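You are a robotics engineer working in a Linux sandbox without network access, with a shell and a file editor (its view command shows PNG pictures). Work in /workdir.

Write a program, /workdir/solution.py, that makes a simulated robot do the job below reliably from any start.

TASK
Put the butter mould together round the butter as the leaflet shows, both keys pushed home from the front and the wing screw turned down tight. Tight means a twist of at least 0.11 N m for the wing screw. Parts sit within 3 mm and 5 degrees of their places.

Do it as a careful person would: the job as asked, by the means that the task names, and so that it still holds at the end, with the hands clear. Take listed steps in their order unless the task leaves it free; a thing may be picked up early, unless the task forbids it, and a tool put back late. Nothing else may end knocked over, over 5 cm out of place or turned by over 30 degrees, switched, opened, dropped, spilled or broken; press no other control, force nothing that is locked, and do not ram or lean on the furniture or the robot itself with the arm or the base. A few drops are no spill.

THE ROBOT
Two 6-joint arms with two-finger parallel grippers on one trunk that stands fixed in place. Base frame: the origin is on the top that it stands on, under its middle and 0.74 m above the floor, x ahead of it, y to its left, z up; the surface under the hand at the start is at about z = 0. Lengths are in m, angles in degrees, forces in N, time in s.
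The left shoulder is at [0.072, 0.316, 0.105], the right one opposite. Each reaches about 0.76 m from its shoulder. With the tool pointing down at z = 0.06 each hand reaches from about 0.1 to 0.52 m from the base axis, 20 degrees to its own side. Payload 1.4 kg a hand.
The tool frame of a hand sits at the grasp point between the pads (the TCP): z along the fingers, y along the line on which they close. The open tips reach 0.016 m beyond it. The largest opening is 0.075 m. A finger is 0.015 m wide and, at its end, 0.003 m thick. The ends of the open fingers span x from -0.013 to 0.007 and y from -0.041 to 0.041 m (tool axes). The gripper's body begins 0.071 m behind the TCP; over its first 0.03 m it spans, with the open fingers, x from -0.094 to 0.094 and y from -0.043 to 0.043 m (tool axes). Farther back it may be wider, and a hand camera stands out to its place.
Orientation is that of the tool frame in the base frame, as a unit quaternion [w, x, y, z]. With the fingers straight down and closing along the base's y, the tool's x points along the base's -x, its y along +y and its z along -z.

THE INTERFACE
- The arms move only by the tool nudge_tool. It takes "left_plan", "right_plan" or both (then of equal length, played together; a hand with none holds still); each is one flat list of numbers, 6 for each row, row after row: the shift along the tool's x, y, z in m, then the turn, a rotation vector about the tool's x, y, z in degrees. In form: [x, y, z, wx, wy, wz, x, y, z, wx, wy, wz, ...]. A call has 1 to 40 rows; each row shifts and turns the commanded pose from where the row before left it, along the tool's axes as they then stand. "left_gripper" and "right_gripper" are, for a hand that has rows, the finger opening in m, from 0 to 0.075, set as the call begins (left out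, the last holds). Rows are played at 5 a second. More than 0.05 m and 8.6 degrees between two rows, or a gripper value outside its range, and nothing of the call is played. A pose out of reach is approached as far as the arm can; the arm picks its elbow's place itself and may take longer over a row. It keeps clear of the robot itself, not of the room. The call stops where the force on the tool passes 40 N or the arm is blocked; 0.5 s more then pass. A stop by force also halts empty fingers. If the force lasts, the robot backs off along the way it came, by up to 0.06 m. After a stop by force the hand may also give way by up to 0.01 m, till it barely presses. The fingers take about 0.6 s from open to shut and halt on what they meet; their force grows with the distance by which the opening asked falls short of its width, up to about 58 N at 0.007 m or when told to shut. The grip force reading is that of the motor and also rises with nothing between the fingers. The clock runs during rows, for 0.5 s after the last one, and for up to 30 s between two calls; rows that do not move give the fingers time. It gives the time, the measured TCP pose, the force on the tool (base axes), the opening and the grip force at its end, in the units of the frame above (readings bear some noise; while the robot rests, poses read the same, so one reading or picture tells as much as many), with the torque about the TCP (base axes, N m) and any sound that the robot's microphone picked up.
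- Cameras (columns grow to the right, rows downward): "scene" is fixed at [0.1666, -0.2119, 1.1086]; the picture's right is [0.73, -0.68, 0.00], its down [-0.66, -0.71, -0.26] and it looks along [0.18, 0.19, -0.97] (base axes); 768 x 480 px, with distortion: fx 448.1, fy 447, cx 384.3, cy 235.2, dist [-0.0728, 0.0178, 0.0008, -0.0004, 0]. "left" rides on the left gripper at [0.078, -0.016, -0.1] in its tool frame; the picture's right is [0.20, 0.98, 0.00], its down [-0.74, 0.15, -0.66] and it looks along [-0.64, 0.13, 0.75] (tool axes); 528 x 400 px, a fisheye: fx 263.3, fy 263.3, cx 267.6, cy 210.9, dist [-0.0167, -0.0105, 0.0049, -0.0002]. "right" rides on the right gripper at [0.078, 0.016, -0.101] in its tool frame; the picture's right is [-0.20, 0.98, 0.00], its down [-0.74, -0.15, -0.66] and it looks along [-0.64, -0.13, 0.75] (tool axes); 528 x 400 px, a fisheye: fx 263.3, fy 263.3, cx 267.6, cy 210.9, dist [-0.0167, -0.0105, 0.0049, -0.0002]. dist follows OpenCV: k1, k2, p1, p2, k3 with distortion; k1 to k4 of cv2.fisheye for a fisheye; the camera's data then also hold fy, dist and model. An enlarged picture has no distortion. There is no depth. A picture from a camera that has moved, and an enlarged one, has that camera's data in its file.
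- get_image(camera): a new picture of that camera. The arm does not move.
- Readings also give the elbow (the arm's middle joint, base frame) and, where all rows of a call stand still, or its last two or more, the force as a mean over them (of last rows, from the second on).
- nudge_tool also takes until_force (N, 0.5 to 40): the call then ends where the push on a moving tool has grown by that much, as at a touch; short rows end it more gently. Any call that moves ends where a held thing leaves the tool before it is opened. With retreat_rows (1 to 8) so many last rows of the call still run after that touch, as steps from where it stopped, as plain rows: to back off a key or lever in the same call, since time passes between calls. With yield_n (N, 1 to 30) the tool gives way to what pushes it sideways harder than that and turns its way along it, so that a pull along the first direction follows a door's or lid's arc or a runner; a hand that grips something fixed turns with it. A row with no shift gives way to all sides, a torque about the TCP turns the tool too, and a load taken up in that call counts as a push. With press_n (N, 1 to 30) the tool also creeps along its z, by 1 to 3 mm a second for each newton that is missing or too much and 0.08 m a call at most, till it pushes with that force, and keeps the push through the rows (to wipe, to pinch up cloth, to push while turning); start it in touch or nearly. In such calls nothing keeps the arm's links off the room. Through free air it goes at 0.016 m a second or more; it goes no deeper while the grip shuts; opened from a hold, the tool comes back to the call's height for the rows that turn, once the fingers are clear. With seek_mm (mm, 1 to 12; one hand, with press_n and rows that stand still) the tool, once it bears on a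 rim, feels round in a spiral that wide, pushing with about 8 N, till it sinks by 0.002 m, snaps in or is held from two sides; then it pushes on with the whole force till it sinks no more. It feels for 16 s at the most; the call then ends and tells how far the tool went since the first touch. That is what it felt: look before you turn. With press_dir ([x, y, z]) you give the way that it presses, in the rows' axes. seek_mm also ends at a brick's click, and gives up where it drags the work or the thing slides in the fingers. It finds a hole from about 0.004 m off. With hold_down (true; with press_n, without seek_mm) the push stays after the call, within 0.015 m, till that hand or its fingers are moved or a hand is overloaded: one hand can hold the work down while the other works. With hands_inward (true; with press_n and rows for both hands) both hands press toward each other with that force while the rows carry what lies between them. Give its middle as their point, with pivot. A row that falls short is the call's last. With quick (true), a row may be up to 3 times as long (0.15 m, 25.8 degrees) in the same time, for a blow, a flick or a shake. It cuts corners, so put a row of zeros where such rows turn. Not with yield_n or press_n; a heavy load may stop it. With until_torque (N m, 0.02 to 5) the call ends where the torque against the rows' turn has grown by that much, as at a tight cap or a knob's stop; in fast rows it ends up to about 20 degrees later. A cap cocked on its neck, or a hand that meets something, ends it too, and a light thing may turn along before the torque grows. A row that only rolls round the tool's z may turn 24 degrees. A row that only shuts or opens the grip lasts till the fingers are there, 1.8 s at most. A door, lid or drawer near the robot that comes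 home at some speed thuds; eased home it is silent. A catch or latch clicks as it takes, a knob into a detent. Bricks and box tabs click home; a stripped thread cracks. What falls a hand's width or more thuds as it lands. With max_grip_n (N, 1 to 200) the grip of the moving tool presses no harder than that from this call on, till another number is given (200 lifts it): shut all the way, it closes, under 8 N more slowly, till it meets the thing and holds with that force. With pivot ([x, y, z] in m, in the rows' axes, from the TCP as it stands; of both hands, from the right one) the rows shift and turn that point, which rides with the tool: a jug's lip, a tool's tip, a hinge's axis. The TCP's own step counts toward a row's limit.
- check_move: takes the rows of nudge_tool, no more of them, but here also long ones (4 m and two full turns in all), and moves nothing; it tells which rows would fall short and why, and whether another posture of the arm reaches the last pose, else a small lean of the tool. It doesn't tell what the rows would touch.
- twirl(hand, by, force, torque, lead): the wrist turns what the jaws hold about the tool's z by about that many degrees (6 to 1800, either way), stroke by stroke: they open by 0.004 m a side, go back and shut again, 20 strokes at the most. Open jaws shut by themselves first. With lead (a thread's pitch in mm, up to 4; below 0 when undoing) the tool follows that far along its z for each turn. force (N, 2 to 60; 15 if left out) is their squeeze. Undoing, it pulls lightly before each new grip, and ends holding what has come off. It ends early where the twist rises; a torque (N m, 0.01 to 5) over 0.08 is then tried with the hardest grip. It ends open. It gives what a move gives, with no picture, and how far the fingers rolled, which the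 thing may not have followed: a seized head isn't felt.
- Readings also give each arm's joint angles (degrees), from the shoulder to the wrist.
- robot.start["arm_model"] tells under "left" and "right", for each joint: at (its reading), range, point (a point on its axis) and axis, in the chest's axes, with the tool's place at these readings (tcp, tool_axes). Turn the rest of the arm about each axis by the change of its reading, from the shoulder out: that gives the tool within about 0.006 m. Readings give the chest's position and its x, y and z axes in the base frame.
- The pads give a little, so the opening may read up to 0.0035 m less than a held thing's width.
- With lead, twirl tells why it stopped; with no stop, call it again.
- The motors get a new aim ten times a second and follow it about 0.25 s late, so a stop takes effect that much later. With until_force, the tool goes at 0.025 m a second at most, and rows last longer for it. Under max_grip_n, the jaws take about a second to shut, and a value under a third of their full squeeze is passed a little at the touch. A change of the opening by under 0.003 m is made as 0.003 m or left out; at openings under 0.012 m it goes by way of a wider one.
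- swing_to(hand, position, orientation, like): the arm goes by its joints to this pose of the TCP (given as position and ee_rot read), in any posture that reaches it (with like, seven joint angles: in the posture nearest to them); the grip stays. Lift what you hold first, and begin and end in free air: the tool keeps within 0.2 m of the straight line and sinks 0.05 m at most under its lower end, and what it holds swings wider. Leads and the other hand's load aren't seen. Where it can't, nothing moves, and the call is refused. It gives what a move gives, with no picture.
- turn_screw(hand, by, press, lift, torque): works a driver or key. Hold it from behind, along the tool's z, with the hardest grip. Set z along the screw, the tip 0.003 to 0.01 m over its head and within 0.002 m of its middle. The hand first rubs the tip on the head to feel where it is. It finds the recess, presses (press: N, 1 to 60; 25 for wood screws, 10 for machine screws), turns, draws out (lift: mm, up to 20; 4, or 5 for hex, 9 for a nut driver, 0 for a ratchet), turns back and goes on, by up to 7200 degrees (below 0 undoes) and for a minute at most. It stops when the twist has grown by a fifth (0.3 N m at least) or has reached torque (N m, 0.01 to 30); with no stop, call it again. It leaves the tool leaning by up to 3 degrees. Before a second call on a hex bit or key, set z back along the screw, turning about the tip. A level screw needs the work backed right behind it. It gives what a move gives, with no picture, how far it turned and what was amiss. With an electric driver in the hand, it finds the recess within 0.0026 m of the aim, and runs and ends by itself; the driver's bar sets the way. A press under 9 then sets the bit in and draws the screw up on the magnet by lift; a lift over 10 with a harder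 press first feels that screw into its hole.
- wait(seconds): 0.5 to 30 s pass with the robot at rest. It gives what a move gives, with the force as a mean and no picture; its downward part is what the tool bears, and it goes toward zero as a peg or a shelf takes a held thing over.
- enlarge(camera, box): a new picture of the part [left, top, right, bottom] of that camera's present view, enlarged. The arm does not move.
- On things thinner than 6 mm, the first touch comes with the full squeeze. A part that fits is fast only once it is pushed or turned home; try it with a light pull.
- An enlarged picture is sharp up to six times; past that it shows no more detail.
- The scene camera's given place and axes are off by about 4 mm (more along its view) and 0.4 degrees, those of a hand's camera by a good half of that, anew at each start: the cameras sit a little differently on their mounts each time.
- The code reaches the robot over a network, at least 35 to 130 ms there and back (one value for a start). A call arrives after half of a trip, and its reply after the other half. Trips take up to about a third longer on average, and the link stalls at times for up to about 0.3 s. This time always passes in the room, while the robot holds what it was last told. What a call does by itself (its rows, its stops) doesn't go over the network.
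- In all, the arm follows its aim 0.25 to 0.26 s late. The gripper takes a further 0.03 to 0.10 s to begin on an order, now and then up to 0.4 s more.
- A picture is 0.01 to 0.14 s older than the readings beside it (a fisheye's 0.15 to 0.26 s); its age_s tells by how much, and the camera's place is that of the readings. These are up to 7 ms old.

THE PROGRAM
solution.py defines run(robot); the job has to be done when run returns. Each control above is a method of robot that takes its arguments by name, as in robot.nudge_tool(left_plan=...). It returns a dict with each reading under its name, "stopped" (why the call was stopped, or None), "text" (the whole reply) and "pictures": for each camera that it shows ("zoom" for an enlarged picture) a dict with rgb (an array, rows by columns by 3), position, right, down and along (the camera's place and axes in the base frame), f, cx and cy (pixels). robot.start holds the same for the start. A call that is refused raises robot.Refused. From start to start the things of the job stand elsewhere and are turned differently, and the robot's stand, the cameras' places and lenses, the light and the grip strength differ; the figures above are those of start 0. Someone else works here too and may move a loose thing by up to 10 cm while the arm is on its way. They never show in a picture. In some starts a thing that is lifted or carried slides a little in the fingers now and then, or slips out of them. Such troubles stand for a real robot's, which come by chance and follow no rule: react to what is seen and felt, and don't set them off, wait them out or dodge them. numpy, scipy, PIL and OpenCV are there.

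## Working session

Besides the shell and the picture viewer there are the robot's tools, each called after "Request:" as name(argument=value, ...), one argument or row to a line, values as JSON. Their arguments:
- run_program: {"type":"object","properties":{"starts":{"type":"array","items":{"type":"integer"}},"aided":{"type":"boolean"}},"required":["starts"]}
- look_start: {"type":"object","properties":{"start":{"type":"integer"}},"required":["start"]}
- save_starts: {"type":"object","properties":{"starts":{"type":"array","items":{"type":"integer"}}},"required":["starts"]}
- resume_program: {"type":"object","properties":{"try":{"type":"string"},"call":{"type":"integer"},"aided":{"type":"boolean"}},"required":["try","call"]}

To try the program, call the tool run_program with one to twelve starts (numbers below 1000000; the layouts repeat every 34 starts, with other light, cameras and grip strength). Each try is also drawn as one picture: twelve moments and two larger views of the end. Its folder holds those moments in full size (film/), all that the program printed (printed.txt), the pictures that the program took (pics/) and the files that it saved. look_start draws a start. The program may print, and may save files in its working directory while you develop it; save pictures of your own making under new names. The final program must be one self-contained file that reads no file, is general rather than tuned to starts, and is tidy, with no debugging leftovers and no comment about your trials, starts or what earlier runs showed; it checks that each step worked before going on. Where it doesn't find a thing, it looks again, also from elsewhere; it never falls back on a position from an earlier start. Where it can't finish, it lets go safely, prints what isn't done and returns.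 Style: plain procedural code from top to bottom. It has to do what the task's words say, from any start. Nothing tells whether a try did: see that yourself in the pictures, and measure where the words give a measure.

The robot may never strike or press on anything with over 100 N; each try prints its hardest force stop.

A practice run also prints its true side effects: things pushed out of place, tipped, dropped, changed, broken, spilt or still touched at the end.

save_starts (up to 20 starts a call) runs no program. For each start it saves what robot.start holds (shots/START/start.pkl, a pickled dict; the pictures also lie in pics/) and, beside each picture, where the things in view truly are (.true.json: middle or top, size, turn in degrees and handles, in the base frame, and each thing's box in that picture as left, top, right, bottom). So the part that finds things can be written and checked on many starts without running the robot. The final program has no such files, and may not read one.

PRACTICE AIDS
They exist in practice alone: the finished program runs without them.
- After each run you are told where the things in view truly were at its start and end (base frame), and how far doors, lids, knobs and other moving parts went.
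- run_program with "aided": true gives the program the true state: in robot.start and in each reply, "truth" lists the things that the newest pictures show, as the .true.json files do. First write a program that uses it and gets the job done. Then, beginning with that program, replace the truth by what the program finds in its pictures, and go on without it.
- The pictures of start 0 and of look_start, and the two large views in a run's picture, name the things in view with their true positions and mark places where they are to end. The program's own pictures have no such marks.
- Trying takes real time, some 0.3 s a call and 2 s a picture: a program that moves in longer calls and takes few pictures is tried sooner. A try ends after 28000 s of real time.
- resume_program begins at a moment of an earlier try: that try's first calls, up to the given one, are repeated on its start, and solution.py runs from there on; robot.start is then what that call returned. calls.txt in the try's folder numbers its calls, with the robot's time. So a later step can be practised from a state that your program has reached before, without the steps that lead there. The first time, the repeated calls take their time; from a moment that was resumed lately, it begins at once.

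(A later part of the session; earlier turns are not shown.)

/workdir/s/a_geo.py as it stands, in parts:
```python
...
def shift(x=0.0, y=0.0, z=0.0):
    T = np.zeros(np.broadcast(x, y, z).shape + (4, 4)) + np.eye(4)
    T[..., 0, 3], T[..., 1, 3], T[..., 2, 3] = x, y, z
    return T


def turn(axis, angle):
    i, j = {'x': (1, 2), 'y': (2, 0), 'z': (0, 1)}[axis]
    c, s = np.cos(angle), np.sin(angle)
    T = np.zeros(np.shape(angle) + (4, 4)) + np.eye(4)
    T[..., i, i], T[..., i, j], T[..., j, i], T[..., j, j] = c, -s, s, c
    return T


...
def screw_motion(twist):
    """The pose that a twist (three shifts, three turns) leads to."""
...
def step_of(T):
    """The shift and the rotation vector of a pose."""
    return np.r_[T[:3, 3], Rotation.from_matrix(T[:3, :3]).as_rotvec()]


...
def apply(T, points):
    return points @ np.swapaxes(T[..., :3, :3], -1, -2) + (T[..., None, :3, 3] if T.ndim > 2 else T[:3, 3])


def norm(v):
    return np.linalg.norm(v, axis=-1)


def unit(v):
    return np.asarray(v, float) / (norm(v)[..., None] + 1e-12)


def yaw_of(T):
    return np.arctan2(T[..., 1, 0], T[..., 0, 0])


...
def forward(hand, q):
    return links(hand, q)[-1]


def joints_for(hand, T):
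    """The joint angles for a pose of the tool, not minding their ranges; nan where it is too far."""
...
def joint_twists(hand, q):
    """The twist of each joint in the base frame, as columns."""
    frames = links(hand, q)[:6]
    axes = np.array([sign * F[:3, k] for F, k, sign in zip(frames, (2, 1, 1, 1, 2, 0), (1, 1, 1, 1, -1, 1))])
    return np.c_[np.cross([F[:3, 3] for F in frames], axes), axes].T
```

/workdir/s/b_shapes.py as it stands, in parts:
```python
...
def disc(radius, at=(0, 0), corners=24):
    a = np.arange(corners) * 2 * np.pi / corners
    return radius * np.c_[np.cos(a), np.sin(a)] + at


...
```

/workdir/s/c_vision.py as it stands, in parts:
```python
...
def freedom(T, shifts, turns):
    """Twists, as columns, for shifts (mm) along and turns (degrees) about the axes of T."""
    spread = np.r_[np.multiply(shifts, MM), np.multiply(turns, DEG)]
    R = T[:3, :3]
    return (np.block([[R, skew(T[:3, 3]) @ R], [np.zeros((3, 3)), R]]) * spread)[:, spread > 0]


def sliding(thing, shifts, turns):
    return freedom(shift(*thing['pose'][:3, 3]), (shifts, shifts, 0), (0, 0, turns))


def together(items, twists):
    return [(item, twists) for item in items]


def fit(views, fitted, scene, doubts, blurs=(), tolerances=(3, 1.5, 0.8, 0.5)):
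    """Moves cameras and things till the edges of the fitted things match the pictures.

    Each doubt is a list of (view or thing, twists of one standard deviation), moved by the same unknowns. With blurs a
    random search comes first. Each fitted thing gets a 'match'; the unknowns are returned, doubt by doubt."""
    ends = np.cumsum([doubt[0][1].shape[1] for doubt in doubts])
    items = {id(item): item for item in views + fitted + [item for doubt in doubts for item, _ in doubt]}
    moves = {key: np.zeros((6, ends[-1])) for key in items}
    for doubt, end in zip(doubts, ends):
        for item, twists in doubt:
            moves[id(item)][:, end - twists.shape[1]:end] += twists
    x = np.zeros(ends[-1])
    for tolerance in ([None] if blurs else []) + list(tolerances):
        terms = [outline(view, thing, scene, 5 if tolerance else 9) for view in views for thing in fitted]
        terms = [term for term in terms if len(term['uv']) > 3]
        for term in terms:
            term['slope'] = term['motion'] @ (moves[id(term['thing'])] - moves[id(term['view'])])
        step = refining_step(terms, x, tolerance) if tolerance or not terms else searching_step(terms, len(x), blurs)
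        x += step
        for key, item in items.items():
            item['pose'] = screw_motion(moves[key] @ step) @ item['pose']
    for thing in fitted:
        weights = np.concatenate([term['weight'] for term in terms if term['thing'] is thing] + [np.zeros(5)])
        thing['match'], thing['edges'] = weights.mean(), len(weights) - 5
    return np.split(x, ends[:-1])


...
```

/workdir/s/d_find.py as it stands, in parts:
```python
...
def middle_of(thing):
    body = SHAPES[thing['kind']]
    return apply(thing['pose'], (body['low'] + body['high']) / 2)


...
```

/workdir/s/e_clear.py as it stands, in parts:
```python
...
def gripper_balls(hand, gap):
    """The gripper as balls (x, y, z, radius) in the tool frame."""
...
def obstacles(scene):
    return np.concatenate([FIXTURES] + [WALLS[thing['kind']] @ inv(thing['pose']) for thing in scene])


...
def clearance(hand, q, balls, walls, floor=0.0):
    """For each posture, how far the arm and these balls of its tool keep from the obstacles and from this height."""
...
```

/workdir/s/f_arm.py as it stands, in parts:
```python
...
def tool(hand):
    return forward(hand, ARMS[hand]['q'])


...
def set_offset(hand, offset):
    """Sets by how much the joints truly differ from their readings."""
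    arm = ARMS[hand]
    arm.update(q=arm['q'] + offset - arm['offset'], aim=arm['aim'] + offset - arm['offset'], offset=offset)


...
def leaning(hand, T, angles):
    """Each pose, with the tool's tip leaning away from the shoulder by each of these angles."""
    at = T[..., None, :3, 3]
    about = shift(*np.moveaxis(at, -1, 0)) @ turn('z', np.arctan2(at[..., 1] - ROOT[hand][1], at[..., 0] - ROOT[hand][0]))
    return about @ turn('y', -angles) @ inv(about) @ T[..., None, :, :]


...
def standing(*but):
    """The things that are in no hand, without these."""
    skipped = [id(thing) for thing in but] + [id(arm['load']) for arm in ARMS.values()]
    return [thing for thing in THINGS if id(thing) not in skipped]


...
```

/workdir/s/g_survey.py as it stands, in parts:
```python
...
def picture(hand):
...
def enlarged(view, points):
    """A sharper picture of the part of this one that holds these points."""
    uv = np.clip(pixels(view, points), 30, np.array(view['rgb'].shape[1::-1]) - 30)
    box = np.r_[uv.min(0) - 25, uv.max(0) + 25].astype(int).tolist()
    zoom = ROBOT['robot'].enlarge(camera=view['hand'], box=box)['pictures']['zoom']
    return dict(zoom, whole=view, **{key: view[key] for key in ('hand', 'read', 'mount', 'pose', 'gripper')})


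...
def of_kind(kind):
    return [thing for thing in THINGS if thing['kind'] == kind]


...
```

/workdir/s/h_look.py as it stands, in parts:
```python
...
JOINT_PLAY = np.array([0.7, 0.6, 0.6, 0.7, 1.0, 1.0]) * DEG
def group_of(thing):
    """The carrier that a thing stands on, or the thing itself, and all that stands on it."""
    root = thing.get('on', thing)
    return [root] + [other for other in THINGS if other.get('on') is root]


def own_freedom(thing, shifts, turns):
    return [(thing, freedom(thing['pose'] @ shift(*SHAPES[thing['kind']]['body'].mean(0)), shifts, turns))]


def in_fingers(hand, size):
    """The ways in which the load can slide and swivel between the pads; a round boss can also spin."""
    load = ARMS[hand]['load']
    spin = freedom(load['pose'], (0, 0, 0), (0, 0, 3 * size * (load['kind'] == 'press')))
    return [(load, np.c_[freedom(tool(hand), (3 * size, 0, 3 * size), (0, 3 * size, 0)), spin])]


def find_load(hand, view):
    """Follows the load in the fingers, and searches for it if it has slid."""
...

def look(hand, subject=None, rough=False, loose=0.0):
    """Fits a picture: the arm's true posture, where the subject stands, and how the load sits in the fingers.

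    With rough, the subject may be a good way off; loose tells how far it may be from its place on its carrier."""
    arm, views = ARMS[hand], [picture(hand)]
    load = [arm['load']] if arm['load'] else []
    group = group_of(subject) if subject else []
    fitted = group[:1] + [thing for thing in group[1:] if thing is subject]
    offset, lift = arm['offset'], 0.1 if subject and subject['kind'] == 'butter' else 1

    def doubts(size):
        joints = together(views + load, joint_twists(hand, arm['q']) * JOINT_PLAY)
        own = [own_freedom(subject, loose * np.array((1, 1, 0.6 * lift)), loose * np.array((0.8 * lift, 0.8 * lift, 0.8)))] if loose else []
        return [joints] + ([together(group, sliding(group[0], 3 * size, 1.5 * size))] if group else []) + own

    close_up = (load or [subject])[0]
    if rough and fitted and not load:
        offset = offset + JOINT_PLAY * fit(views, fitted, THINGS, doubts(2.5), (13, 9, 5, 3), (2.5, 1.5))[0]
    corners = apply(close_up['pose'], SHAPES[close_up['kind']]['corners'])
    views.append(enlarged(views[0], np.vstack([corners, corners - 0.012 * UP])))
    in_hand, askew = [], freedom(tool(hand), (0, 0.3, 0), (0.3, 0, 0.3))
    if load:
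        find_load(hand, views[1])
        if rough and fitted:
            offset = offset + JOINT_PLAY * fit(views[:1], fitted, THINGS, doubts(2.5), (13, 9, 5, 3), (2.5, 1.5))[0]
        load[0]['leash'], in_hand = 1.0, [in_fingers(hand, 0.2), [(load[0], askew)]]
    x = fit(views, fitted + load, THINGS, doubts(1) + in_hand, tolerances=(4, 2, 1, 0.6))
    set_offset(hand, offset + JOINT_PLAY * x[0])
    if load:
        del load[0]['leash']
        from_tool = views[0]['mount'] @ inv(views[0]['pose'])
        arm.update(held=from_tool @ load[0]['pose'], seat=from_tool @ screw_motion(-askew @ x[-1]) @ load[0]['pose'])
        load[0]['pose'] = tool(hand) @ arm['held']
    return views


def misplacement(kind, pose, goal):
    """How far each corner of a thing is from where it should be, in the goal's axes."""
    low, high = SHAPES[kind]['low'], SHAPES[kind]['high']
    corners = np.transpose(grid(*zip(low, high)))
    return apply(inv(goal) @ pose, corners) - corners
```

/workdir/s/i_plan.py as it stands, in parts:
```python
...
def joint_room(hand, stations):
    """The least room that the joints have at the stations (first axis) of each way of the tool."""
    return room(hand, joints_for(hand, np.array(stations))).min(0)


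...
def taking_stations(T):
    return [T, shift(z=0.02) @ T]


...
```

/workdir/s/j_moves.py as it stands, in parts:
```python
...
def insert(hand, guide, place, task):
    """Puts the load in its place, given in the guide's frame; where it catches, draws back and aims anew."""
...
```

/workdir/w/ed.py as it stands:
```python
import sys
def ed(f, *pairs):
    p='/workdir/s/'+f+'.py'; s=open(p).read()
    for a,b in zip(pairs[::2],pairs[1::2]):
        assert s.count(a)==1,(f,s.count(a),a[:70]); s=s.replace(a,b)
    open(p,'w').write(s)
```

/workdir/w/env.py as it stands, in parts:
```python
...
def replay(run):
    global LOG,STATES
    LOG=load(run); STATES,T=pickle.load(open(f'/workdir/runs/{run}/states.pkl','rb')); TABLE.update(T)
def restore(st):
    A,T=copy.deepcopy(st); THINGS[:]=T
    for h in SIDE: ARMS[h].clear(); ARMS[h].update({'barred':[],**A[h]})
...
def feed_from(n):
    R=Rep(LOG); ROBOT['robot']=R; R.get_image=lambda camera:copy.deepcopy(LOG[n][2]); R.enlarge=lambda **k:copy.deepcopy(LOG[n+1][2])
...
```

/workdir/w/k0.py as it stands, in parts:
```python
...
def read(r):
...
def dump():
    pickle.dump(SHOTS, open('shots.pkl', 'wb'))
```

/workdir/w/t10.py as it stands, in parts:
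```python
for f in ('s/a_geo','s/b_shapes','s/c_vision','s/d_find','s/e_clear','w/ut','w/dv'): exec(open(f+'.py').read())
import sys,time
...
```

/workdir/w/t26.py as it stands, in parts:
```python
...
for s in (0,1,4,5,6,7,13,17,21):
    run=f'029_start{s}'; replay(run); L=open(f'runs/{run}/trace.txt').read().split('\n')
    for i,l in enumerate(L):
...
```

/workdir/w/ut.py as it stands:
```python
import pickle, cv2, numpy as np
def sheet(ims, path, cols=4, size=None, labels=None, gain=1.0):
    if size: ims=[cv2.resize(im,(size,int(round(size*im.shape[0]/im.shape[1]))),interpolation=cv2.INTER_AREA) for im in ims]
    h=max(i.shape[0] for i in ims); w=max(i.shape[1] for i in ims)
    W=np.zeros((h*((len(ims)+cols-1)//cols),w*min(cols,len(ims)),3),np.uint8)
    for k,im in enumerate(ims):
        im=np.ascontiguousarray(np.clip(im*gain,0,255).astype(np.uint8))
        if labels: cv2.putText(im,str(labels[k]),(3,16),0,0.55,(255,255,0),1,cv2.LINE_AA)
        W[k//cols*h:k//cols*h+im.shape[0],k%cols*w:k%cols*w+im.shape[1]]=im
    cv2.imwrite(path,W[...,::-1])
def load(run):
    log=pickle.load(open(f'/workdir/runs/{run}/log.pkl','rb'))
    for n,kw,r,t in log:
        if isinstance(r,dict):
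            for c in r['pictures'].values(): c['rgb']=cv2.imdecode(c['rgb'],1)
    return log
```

View /workdir/w/b.png

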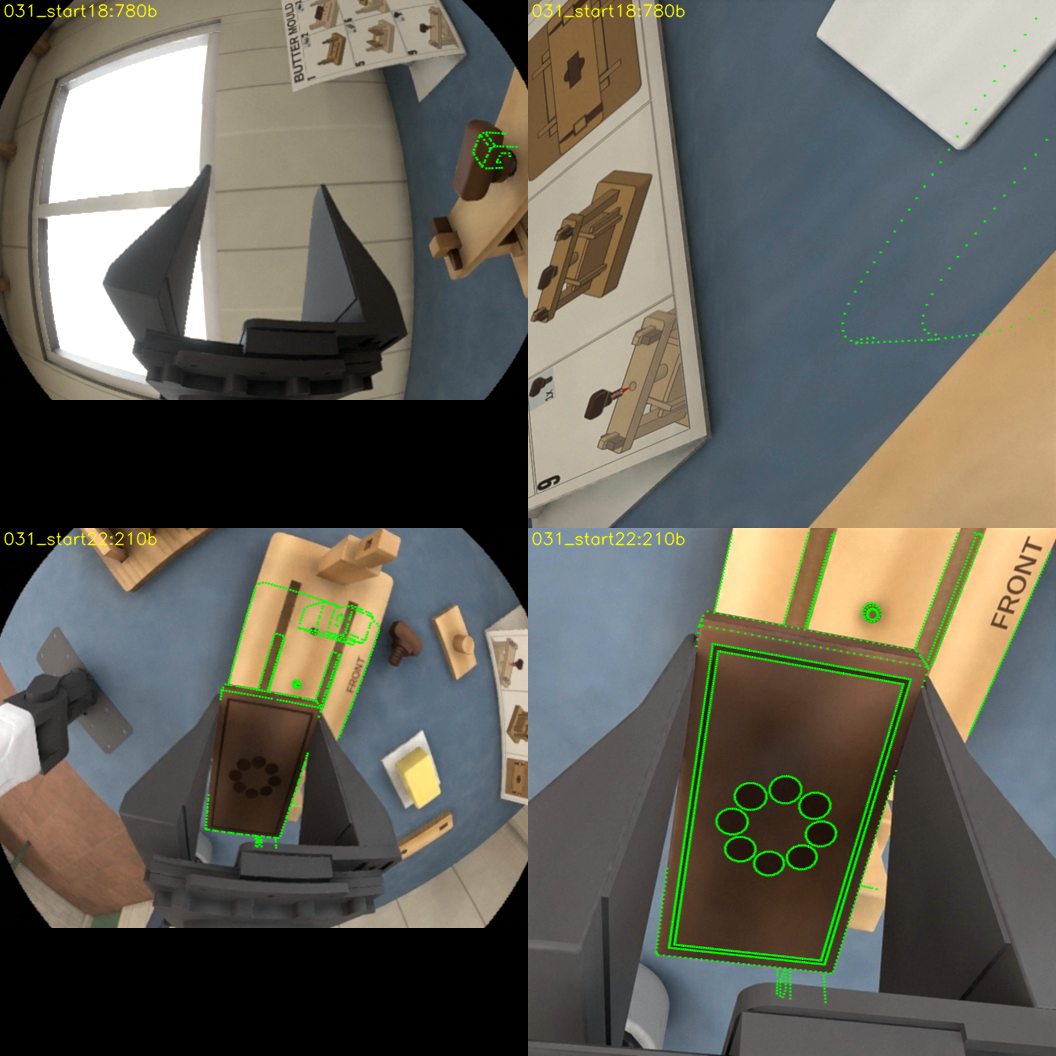

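View /workdir/w/a.png

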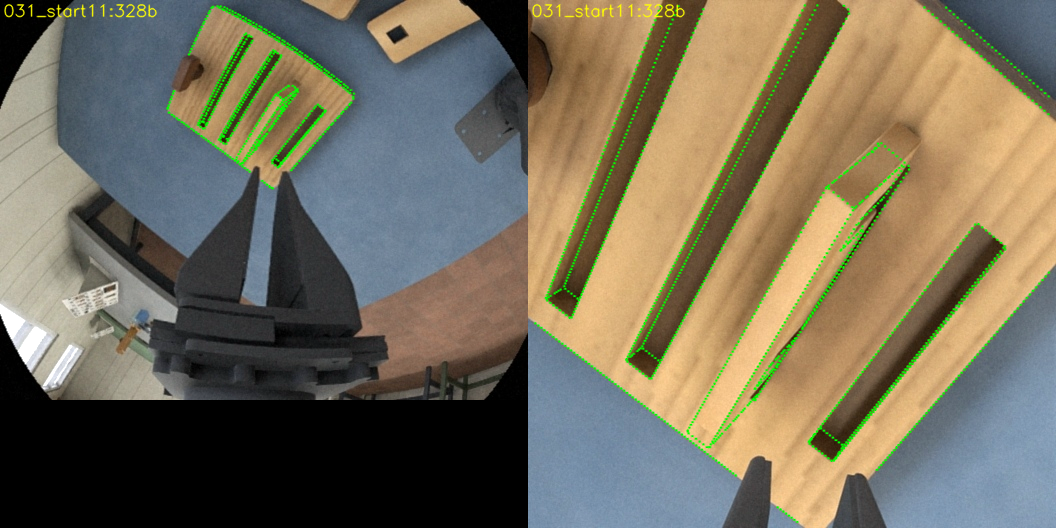

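```bash
cd /workdir && cat > w/t35.py <<'E'
exec(open('/workdir/w/env.py').read())
marks,T=pickle.load(open('runs/031_start8/marks.pkl','rb')); TABLE.update(T); restore(marks['second key+'][1])
base=of_kind('base')[0]; task=STEPS[9]; held=ARMS['left']['held']; print(base['pose'][:2,3],yaw_of(base['pose'])/DEG,step_of(inv(held)), ARMS['left']['offset']/DEG)
for w in (np.zeros(3),task['near'],task['hover']):
    P=base['pose']@shift(*w)@task['places'][0]@inv(held); print(P[:3,3],P[:3,2],joints_for('left',P)/DEG, joints_for('left',leaning('left',P,np.array([10,30,49])*DEG))/DEG)
marks,T=pickle.load(open('runs/031_start17/marks.pkl','rb')); TABLE.update(T); restore(marks['bridge bar'][1])
bar=of_kind('bar')[0]; print(bar['pose'][:2,3],yaw_of(bar['pose'])/DEG,[ARMS[h]['offset']/DEG for h in SIDE])
for h in SIDE:
    G=bar['pose']@PARTS['bar']['grips']; q=joints_for(h,G); r=joint_room(h,taking_stations(G)); k=np.argsort(-r)[:5]
    for i in k: print(h,np.round(q[i]/DEG),round(r[i]/DEG,1),clearance(h,q[i],gripper_balls(h,.075),obstacles(standing()))/MM)
E
python3 w/t35.py
```

```text
[0.3  0.24] -62.93922383724013 [ 0.   -0.03  0.02 -1.81  1.82  0.66] [ 0.46  0.69  0.16 -0.69  3.28  1.01]
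[0.22 0.32 0.15] [ 0.57  0.29 -0.76] [ -9.51 -48.64  42.11  62.39 -22.61 -29.52] [[ -14.77  -58.51   48.19   57.71  -28.29  -31.94]
 [ -37.77  -77.05   59.76   53.54  -52.39  -41.27]
 [ -78.37  -36.92   71.89  125.73  -81.78 -176.68]]
[0.18 0.3  0.15] [ 0.57  0.29 -0.76] [-32.29 -51.87  40.12  78.47 -33.71 -52.19] [[ -48.12  -57.14   43.53   82.67  -45.54  -68.1 ]
 [-106.71  -41.68   56.22  129.72  -49.58 -166.27]
 [-136.78  -24.88   70.18  129.95  -26.66  160.89]]
[0.17 0.29 0.17] [ 0.57  0.29 -0.76] [-40.76 -49.6   35.45  86.48 -36.68 -61.89] [[ -60.41  -52.15   38.38   95.32  -48.4   -85.61]
 [-118.94  -39.     53.12  135.69  -39.84 -175.88]
 [-143.2   -25.32   65.99  134.08  -21.29  158.77]]
[0.16 0.25] -87.02009508678822 [array([ 1.69, -0.23,  0.56,  4.13,  0.89,  2.93]), array([ 1.21,  0.36,  0.5 ,  1.78,  1.53, -0.86])]
left [-50. -19.  57.  58.  -5.  36.] 28.1 -12.17436494263506
left [-55. -11.  55.  60.  -8.  31.] 26.7 -11.419082623227869
left [-39. -22.  56.  61.   5.  48.] 25.9 -18.493171250875662
left [-45. -28.  60.  58.  -0.  42.] 25.6 -17.904596751673377
left [-20. -33.  60.  62.  19.  66.] 25.1 -26.90450485027386
right [ 81.  44. -18.  29.  -1. -14.] 12.8 -19.192881882190704
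right [ 79.  46. -21.  31.  -8. -12.] 12.0 -7.797576487064362
right [ 76.  47. -25.  35. -15. -10.] 10.7 3.783218562602997
right [ 79.  58. -46.  54.  -6. -12.] 2.6 -8.639402687549591
right [ 78.  44. -18.  48.  -4. 165.] -48.2 4.24162608590183
```

```bash
cd /workdir && cp -r s s_031 && cat > w/e7.py <<'E'
import sys; sys.path.insert(0,'w')
from ed import ed
ed('c_vision',
'''random search comes first. Each fitted thing gets a 'match'; the unknowns are returned, doubt by doubt."""''',
'''random search comes first. Each fitted thing is rated; the unknowns are returned, doubt by doubt."""''',
'''        weights = np.concatenate([term['weight'] for term in terms if term['thing'] is thing] + [np.zeros(5)])
        thing['match'], thing['edges'] = weights.mean(), len(weights) - 5
    return np.split(x, ends[:-1])
''', '''        rate(thing, [term for term in terms if term['thing'] is thing])
    rate(fitted[0], [term for term in terms if fitted[0] is term['thing'].get('on', term['thing'])])
    return np.split(x, ends[:-1])


def rate(thing, terms):
    """Notes how many of its edges show, how well they match, and how well those match that hold it in the weakest direction."""
    weights = np.concatenate([term['weight'] for term in terms] + [np.zeros(5)])
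    across = [np.einsum('ni,nij->nj', term['normals'], term['motion'][..., :2]) / term['scale'][:, None] for term in terms]
    holds = (np.vstack(across + [np.zeros((5, 2))]) @ disc(1, corners=16).T)**2
    thing.update(edges=len(weights) - 5, match=weights.mean(), weakest=((weights @ holds + 3) / (holds.sum(0) + 5)).min())
''')
s=open('s/h_look.py').read()
a=s.index('def look('); b=s.index('def misplacement')
s=s[:a]+'''def look(hand, subject=None, rough=False, loose=0.0):
    """Fits a picture: the arm's true posture, where the subject stands, and how the load sits in the fingers.

    With rough, the subject may be a good way off; loose tells how far it may be from its place on its carrier."""
    arm, views = ARMS[hand], [picture(hand)]
    load = [arm['load']] if arm['load'] else []
    group = group_of(subject) if subject else []
    others = [(member, inv(group[0]['pose']) @ member['pose']) for member in group[1:] if member is not subject]
    offset, lift = arm['offset'], 0.1 if subject and subject['kind'] == 'butter' else 1

    def doubts(size):
        joints = together(views + load, joint_twists(hand, arm['q']) * JOINT_PLAY)
        own = [own_freedom(subject, loose * np.array((1, 1, 0.6 * lift)), loose * np.array((0.8 * lift, 0.8 * lift, 0.8)))] if loose and size == 1 else []
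        return [joints] + ([together(group, sliding(group[0], 3 * size, 1.5 * size))] if group else []) + own

    close_up = (load or [subject])[0]
    if rough and group and not load:
        offset = offset + JOINT_PLAY * fit(views, group, THINGS, doubts(2.5), (13, 9, 5, 3), (2.5, 1.5))[0]
    corners = apply(close_up['pose'], SHAPES[close_up['kind']]['corners'])
    views.append(enlarged(views[0], np.vstack([corners, corners - 0.012 * UP])))
    in_hand, askew = [], freedom(tool(hand), (0, 0.3, 0), (0.3, 0, 0.3))
    if load:
        find_load(hand, views[1])
        if rough and group:
            offset = offset + JOINT_PLAY * fit(views[:1], group, THINGS, doubts(2.5), (13, 9, 5, 3), (2.5, 1.5))[0]
        load[0]['leash'], in_hand = 1.0, [in_fingers(hand, 0.2), [(load[0], askew)]]
    rattle = [own_freedom(member, (0.5, 0.5, 0), (0.3, 0, 0.3)) for member, _ in others]
    x = fit(views, group + load, THINGS, doubts(1) + rattle + in_hand, tolerances=(4, 2, 1, 0.6))
    set_offset(hand, offset + JOINT_PLAY * x[0])
    for member, place in others:
        member['pose'] = group[0]['pose'] @ place
    if load:
        del load[0]['leash']
        from_tool = views[0]['mount'] @ inv(views[0]['pose'])
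        arm.update(held=from_tool @ load[0]['pose'], seat=from_tool @ screw_motion(-askew @ x[-1]) @ load[0]['pose'])
        load[0]['pose'] = tool(hand) @ arm['held']
    return views


'''+s[b:]
open('s/h_look.py','w').write(s)
E
python3 w/e7.py; sed -i "s/    rate(fitted\[0\], \[term for term in terms if fitted\[0\] is term\['thing'\].get('on', term\['thing'\])\])/    rate(fitted[0], [term for term in terms if term['thing'] is fitted[0] or term['thing'].get('on') is fitted[0]])/" s/c_vision.py
cat > w/t36.py <<'E'
exec(open('/workdir/w/env.py').read())
import os; os.environ['OMP_NUM_THREADS']='1'
rng=np.random.default_rng(0); out=[]
for run in sys.argv[2:]:
    replay(run)
    for n,before,k,hand,a,kw,after in STATES:
        if k is None or not (a and a[0]): continue
        old=after[1][k]; step=[l for l in open(f'runs/{run}/trace.txt') if 'STEP' in l and int(l.split()[0])<=n]
        res=[]
        for d in (0,1,2):
            restore(before); feed_from(n); s=THINGS[k]; g=group_of(s)
            if d:
                ax=g[0]['pose'][:3,0] if d==1 else turn('z',rng.uniform(0,7))[:3,0]
                D=shift(*unit(ax*(1,1,0))*rng.uniform(.02,.09)*rng.choice([-1,1]))
                for m in g: m['pose']=D@m['pose']
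            p0=s['pose'].copy(); t0=time.time(); r0=inv(tool(hand))@middle_of(s).tolist().__add__([1]) if 0 else apply(inv(tool(hand)),middle_of(s))
            look(hand,s,*a,**kw); rel=apply(inv(tool(hand)),middle_of(s))
            ref=apply(inv(forward(hand,after[0][hand]['q'])),middle_of(old))
            res.append((s['match'],s['weakest'],s['edges'],norm(rel-ref)/MM,norm(rel-r0)/MM,g[0]['match'],g[0]['weakest'],time.time()-t0))
        out.append((run,n,s['kind'],before[0][hand]['load'] and before[0][hand]['load']['kind'],len(g),old['match'],np.array(res)))
pickle.dump(out,open(sys.argv[1],'wb'))
E
export OMP_NUM_THREADS=1 OPENBLAS_NUM_THREADS=1; (timeout 560 python3 w/t36.py w/l1.pkl 031_start8 031_start2 031_start22 & timeout 560 python3 w/t36.py w/l2.pkl 031_start10 031_start21 031_start9; wait); ls -la w/l?.pkl
```

```text
-rw-r--r-- 1 agent agent 30447 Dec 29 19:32 w/l1.pkl
-rw-r--r-- 1 agent agent 36558 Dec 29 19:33 w/l2.pkl
```

```bash
cd /workdir && ls && wc -l s/*.py && cat mk && cat w/ed.py
```

```text
__pycache__
mk
pics
runs
s
s_031
shots
sl
solution.py
start0
tr
w
   133 s/a_geo.py
   167 s/b_shapes.py
   229 s/c_vision.py
   128 s/d_find.py
   137 s/e_clear.py
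   219 s/f_arm.py
   150 s/g_survey.py
    82 s/h_look.py
   264 s/i_plan.py
   364 s/j_moves.py
   120 s/k_recover.py
    40 s/y_run.py
   104 s/z_log.py
  2137 total
#!/bin/sh
cd /workdir; cat s/[a-y]_*.py > solution.py; [ "$1" = final ] || cat s/z_log.py >> solution.py
if [ "$1" = resume ]; then echo "_RESUME = ('/workdir/runs/$2/marks.pkl', '$3')" >> solution.py; [ -n "$4" ] && cat $4 >> solution.py; python3 -c "import pickle; print('call', pickle.load(open('runs/$2/marks.pkl','rb'))[0]['$3'][0])"; fi
python3 -m pyflakes solution.py 2>/dev/null; python3 -m py_compile solution.py
import sys
def ed(f, *pairs):
    p='/workdir/s/'+f+'.py'; s=open(p).read()
    for a,b in zip(pairs[::2],pairs[1::2]):
        assert s.count(a)==1,(f,s.count(a),a[:70]); s=s.replace(a,b)
    open(p,'w').write(s)
```

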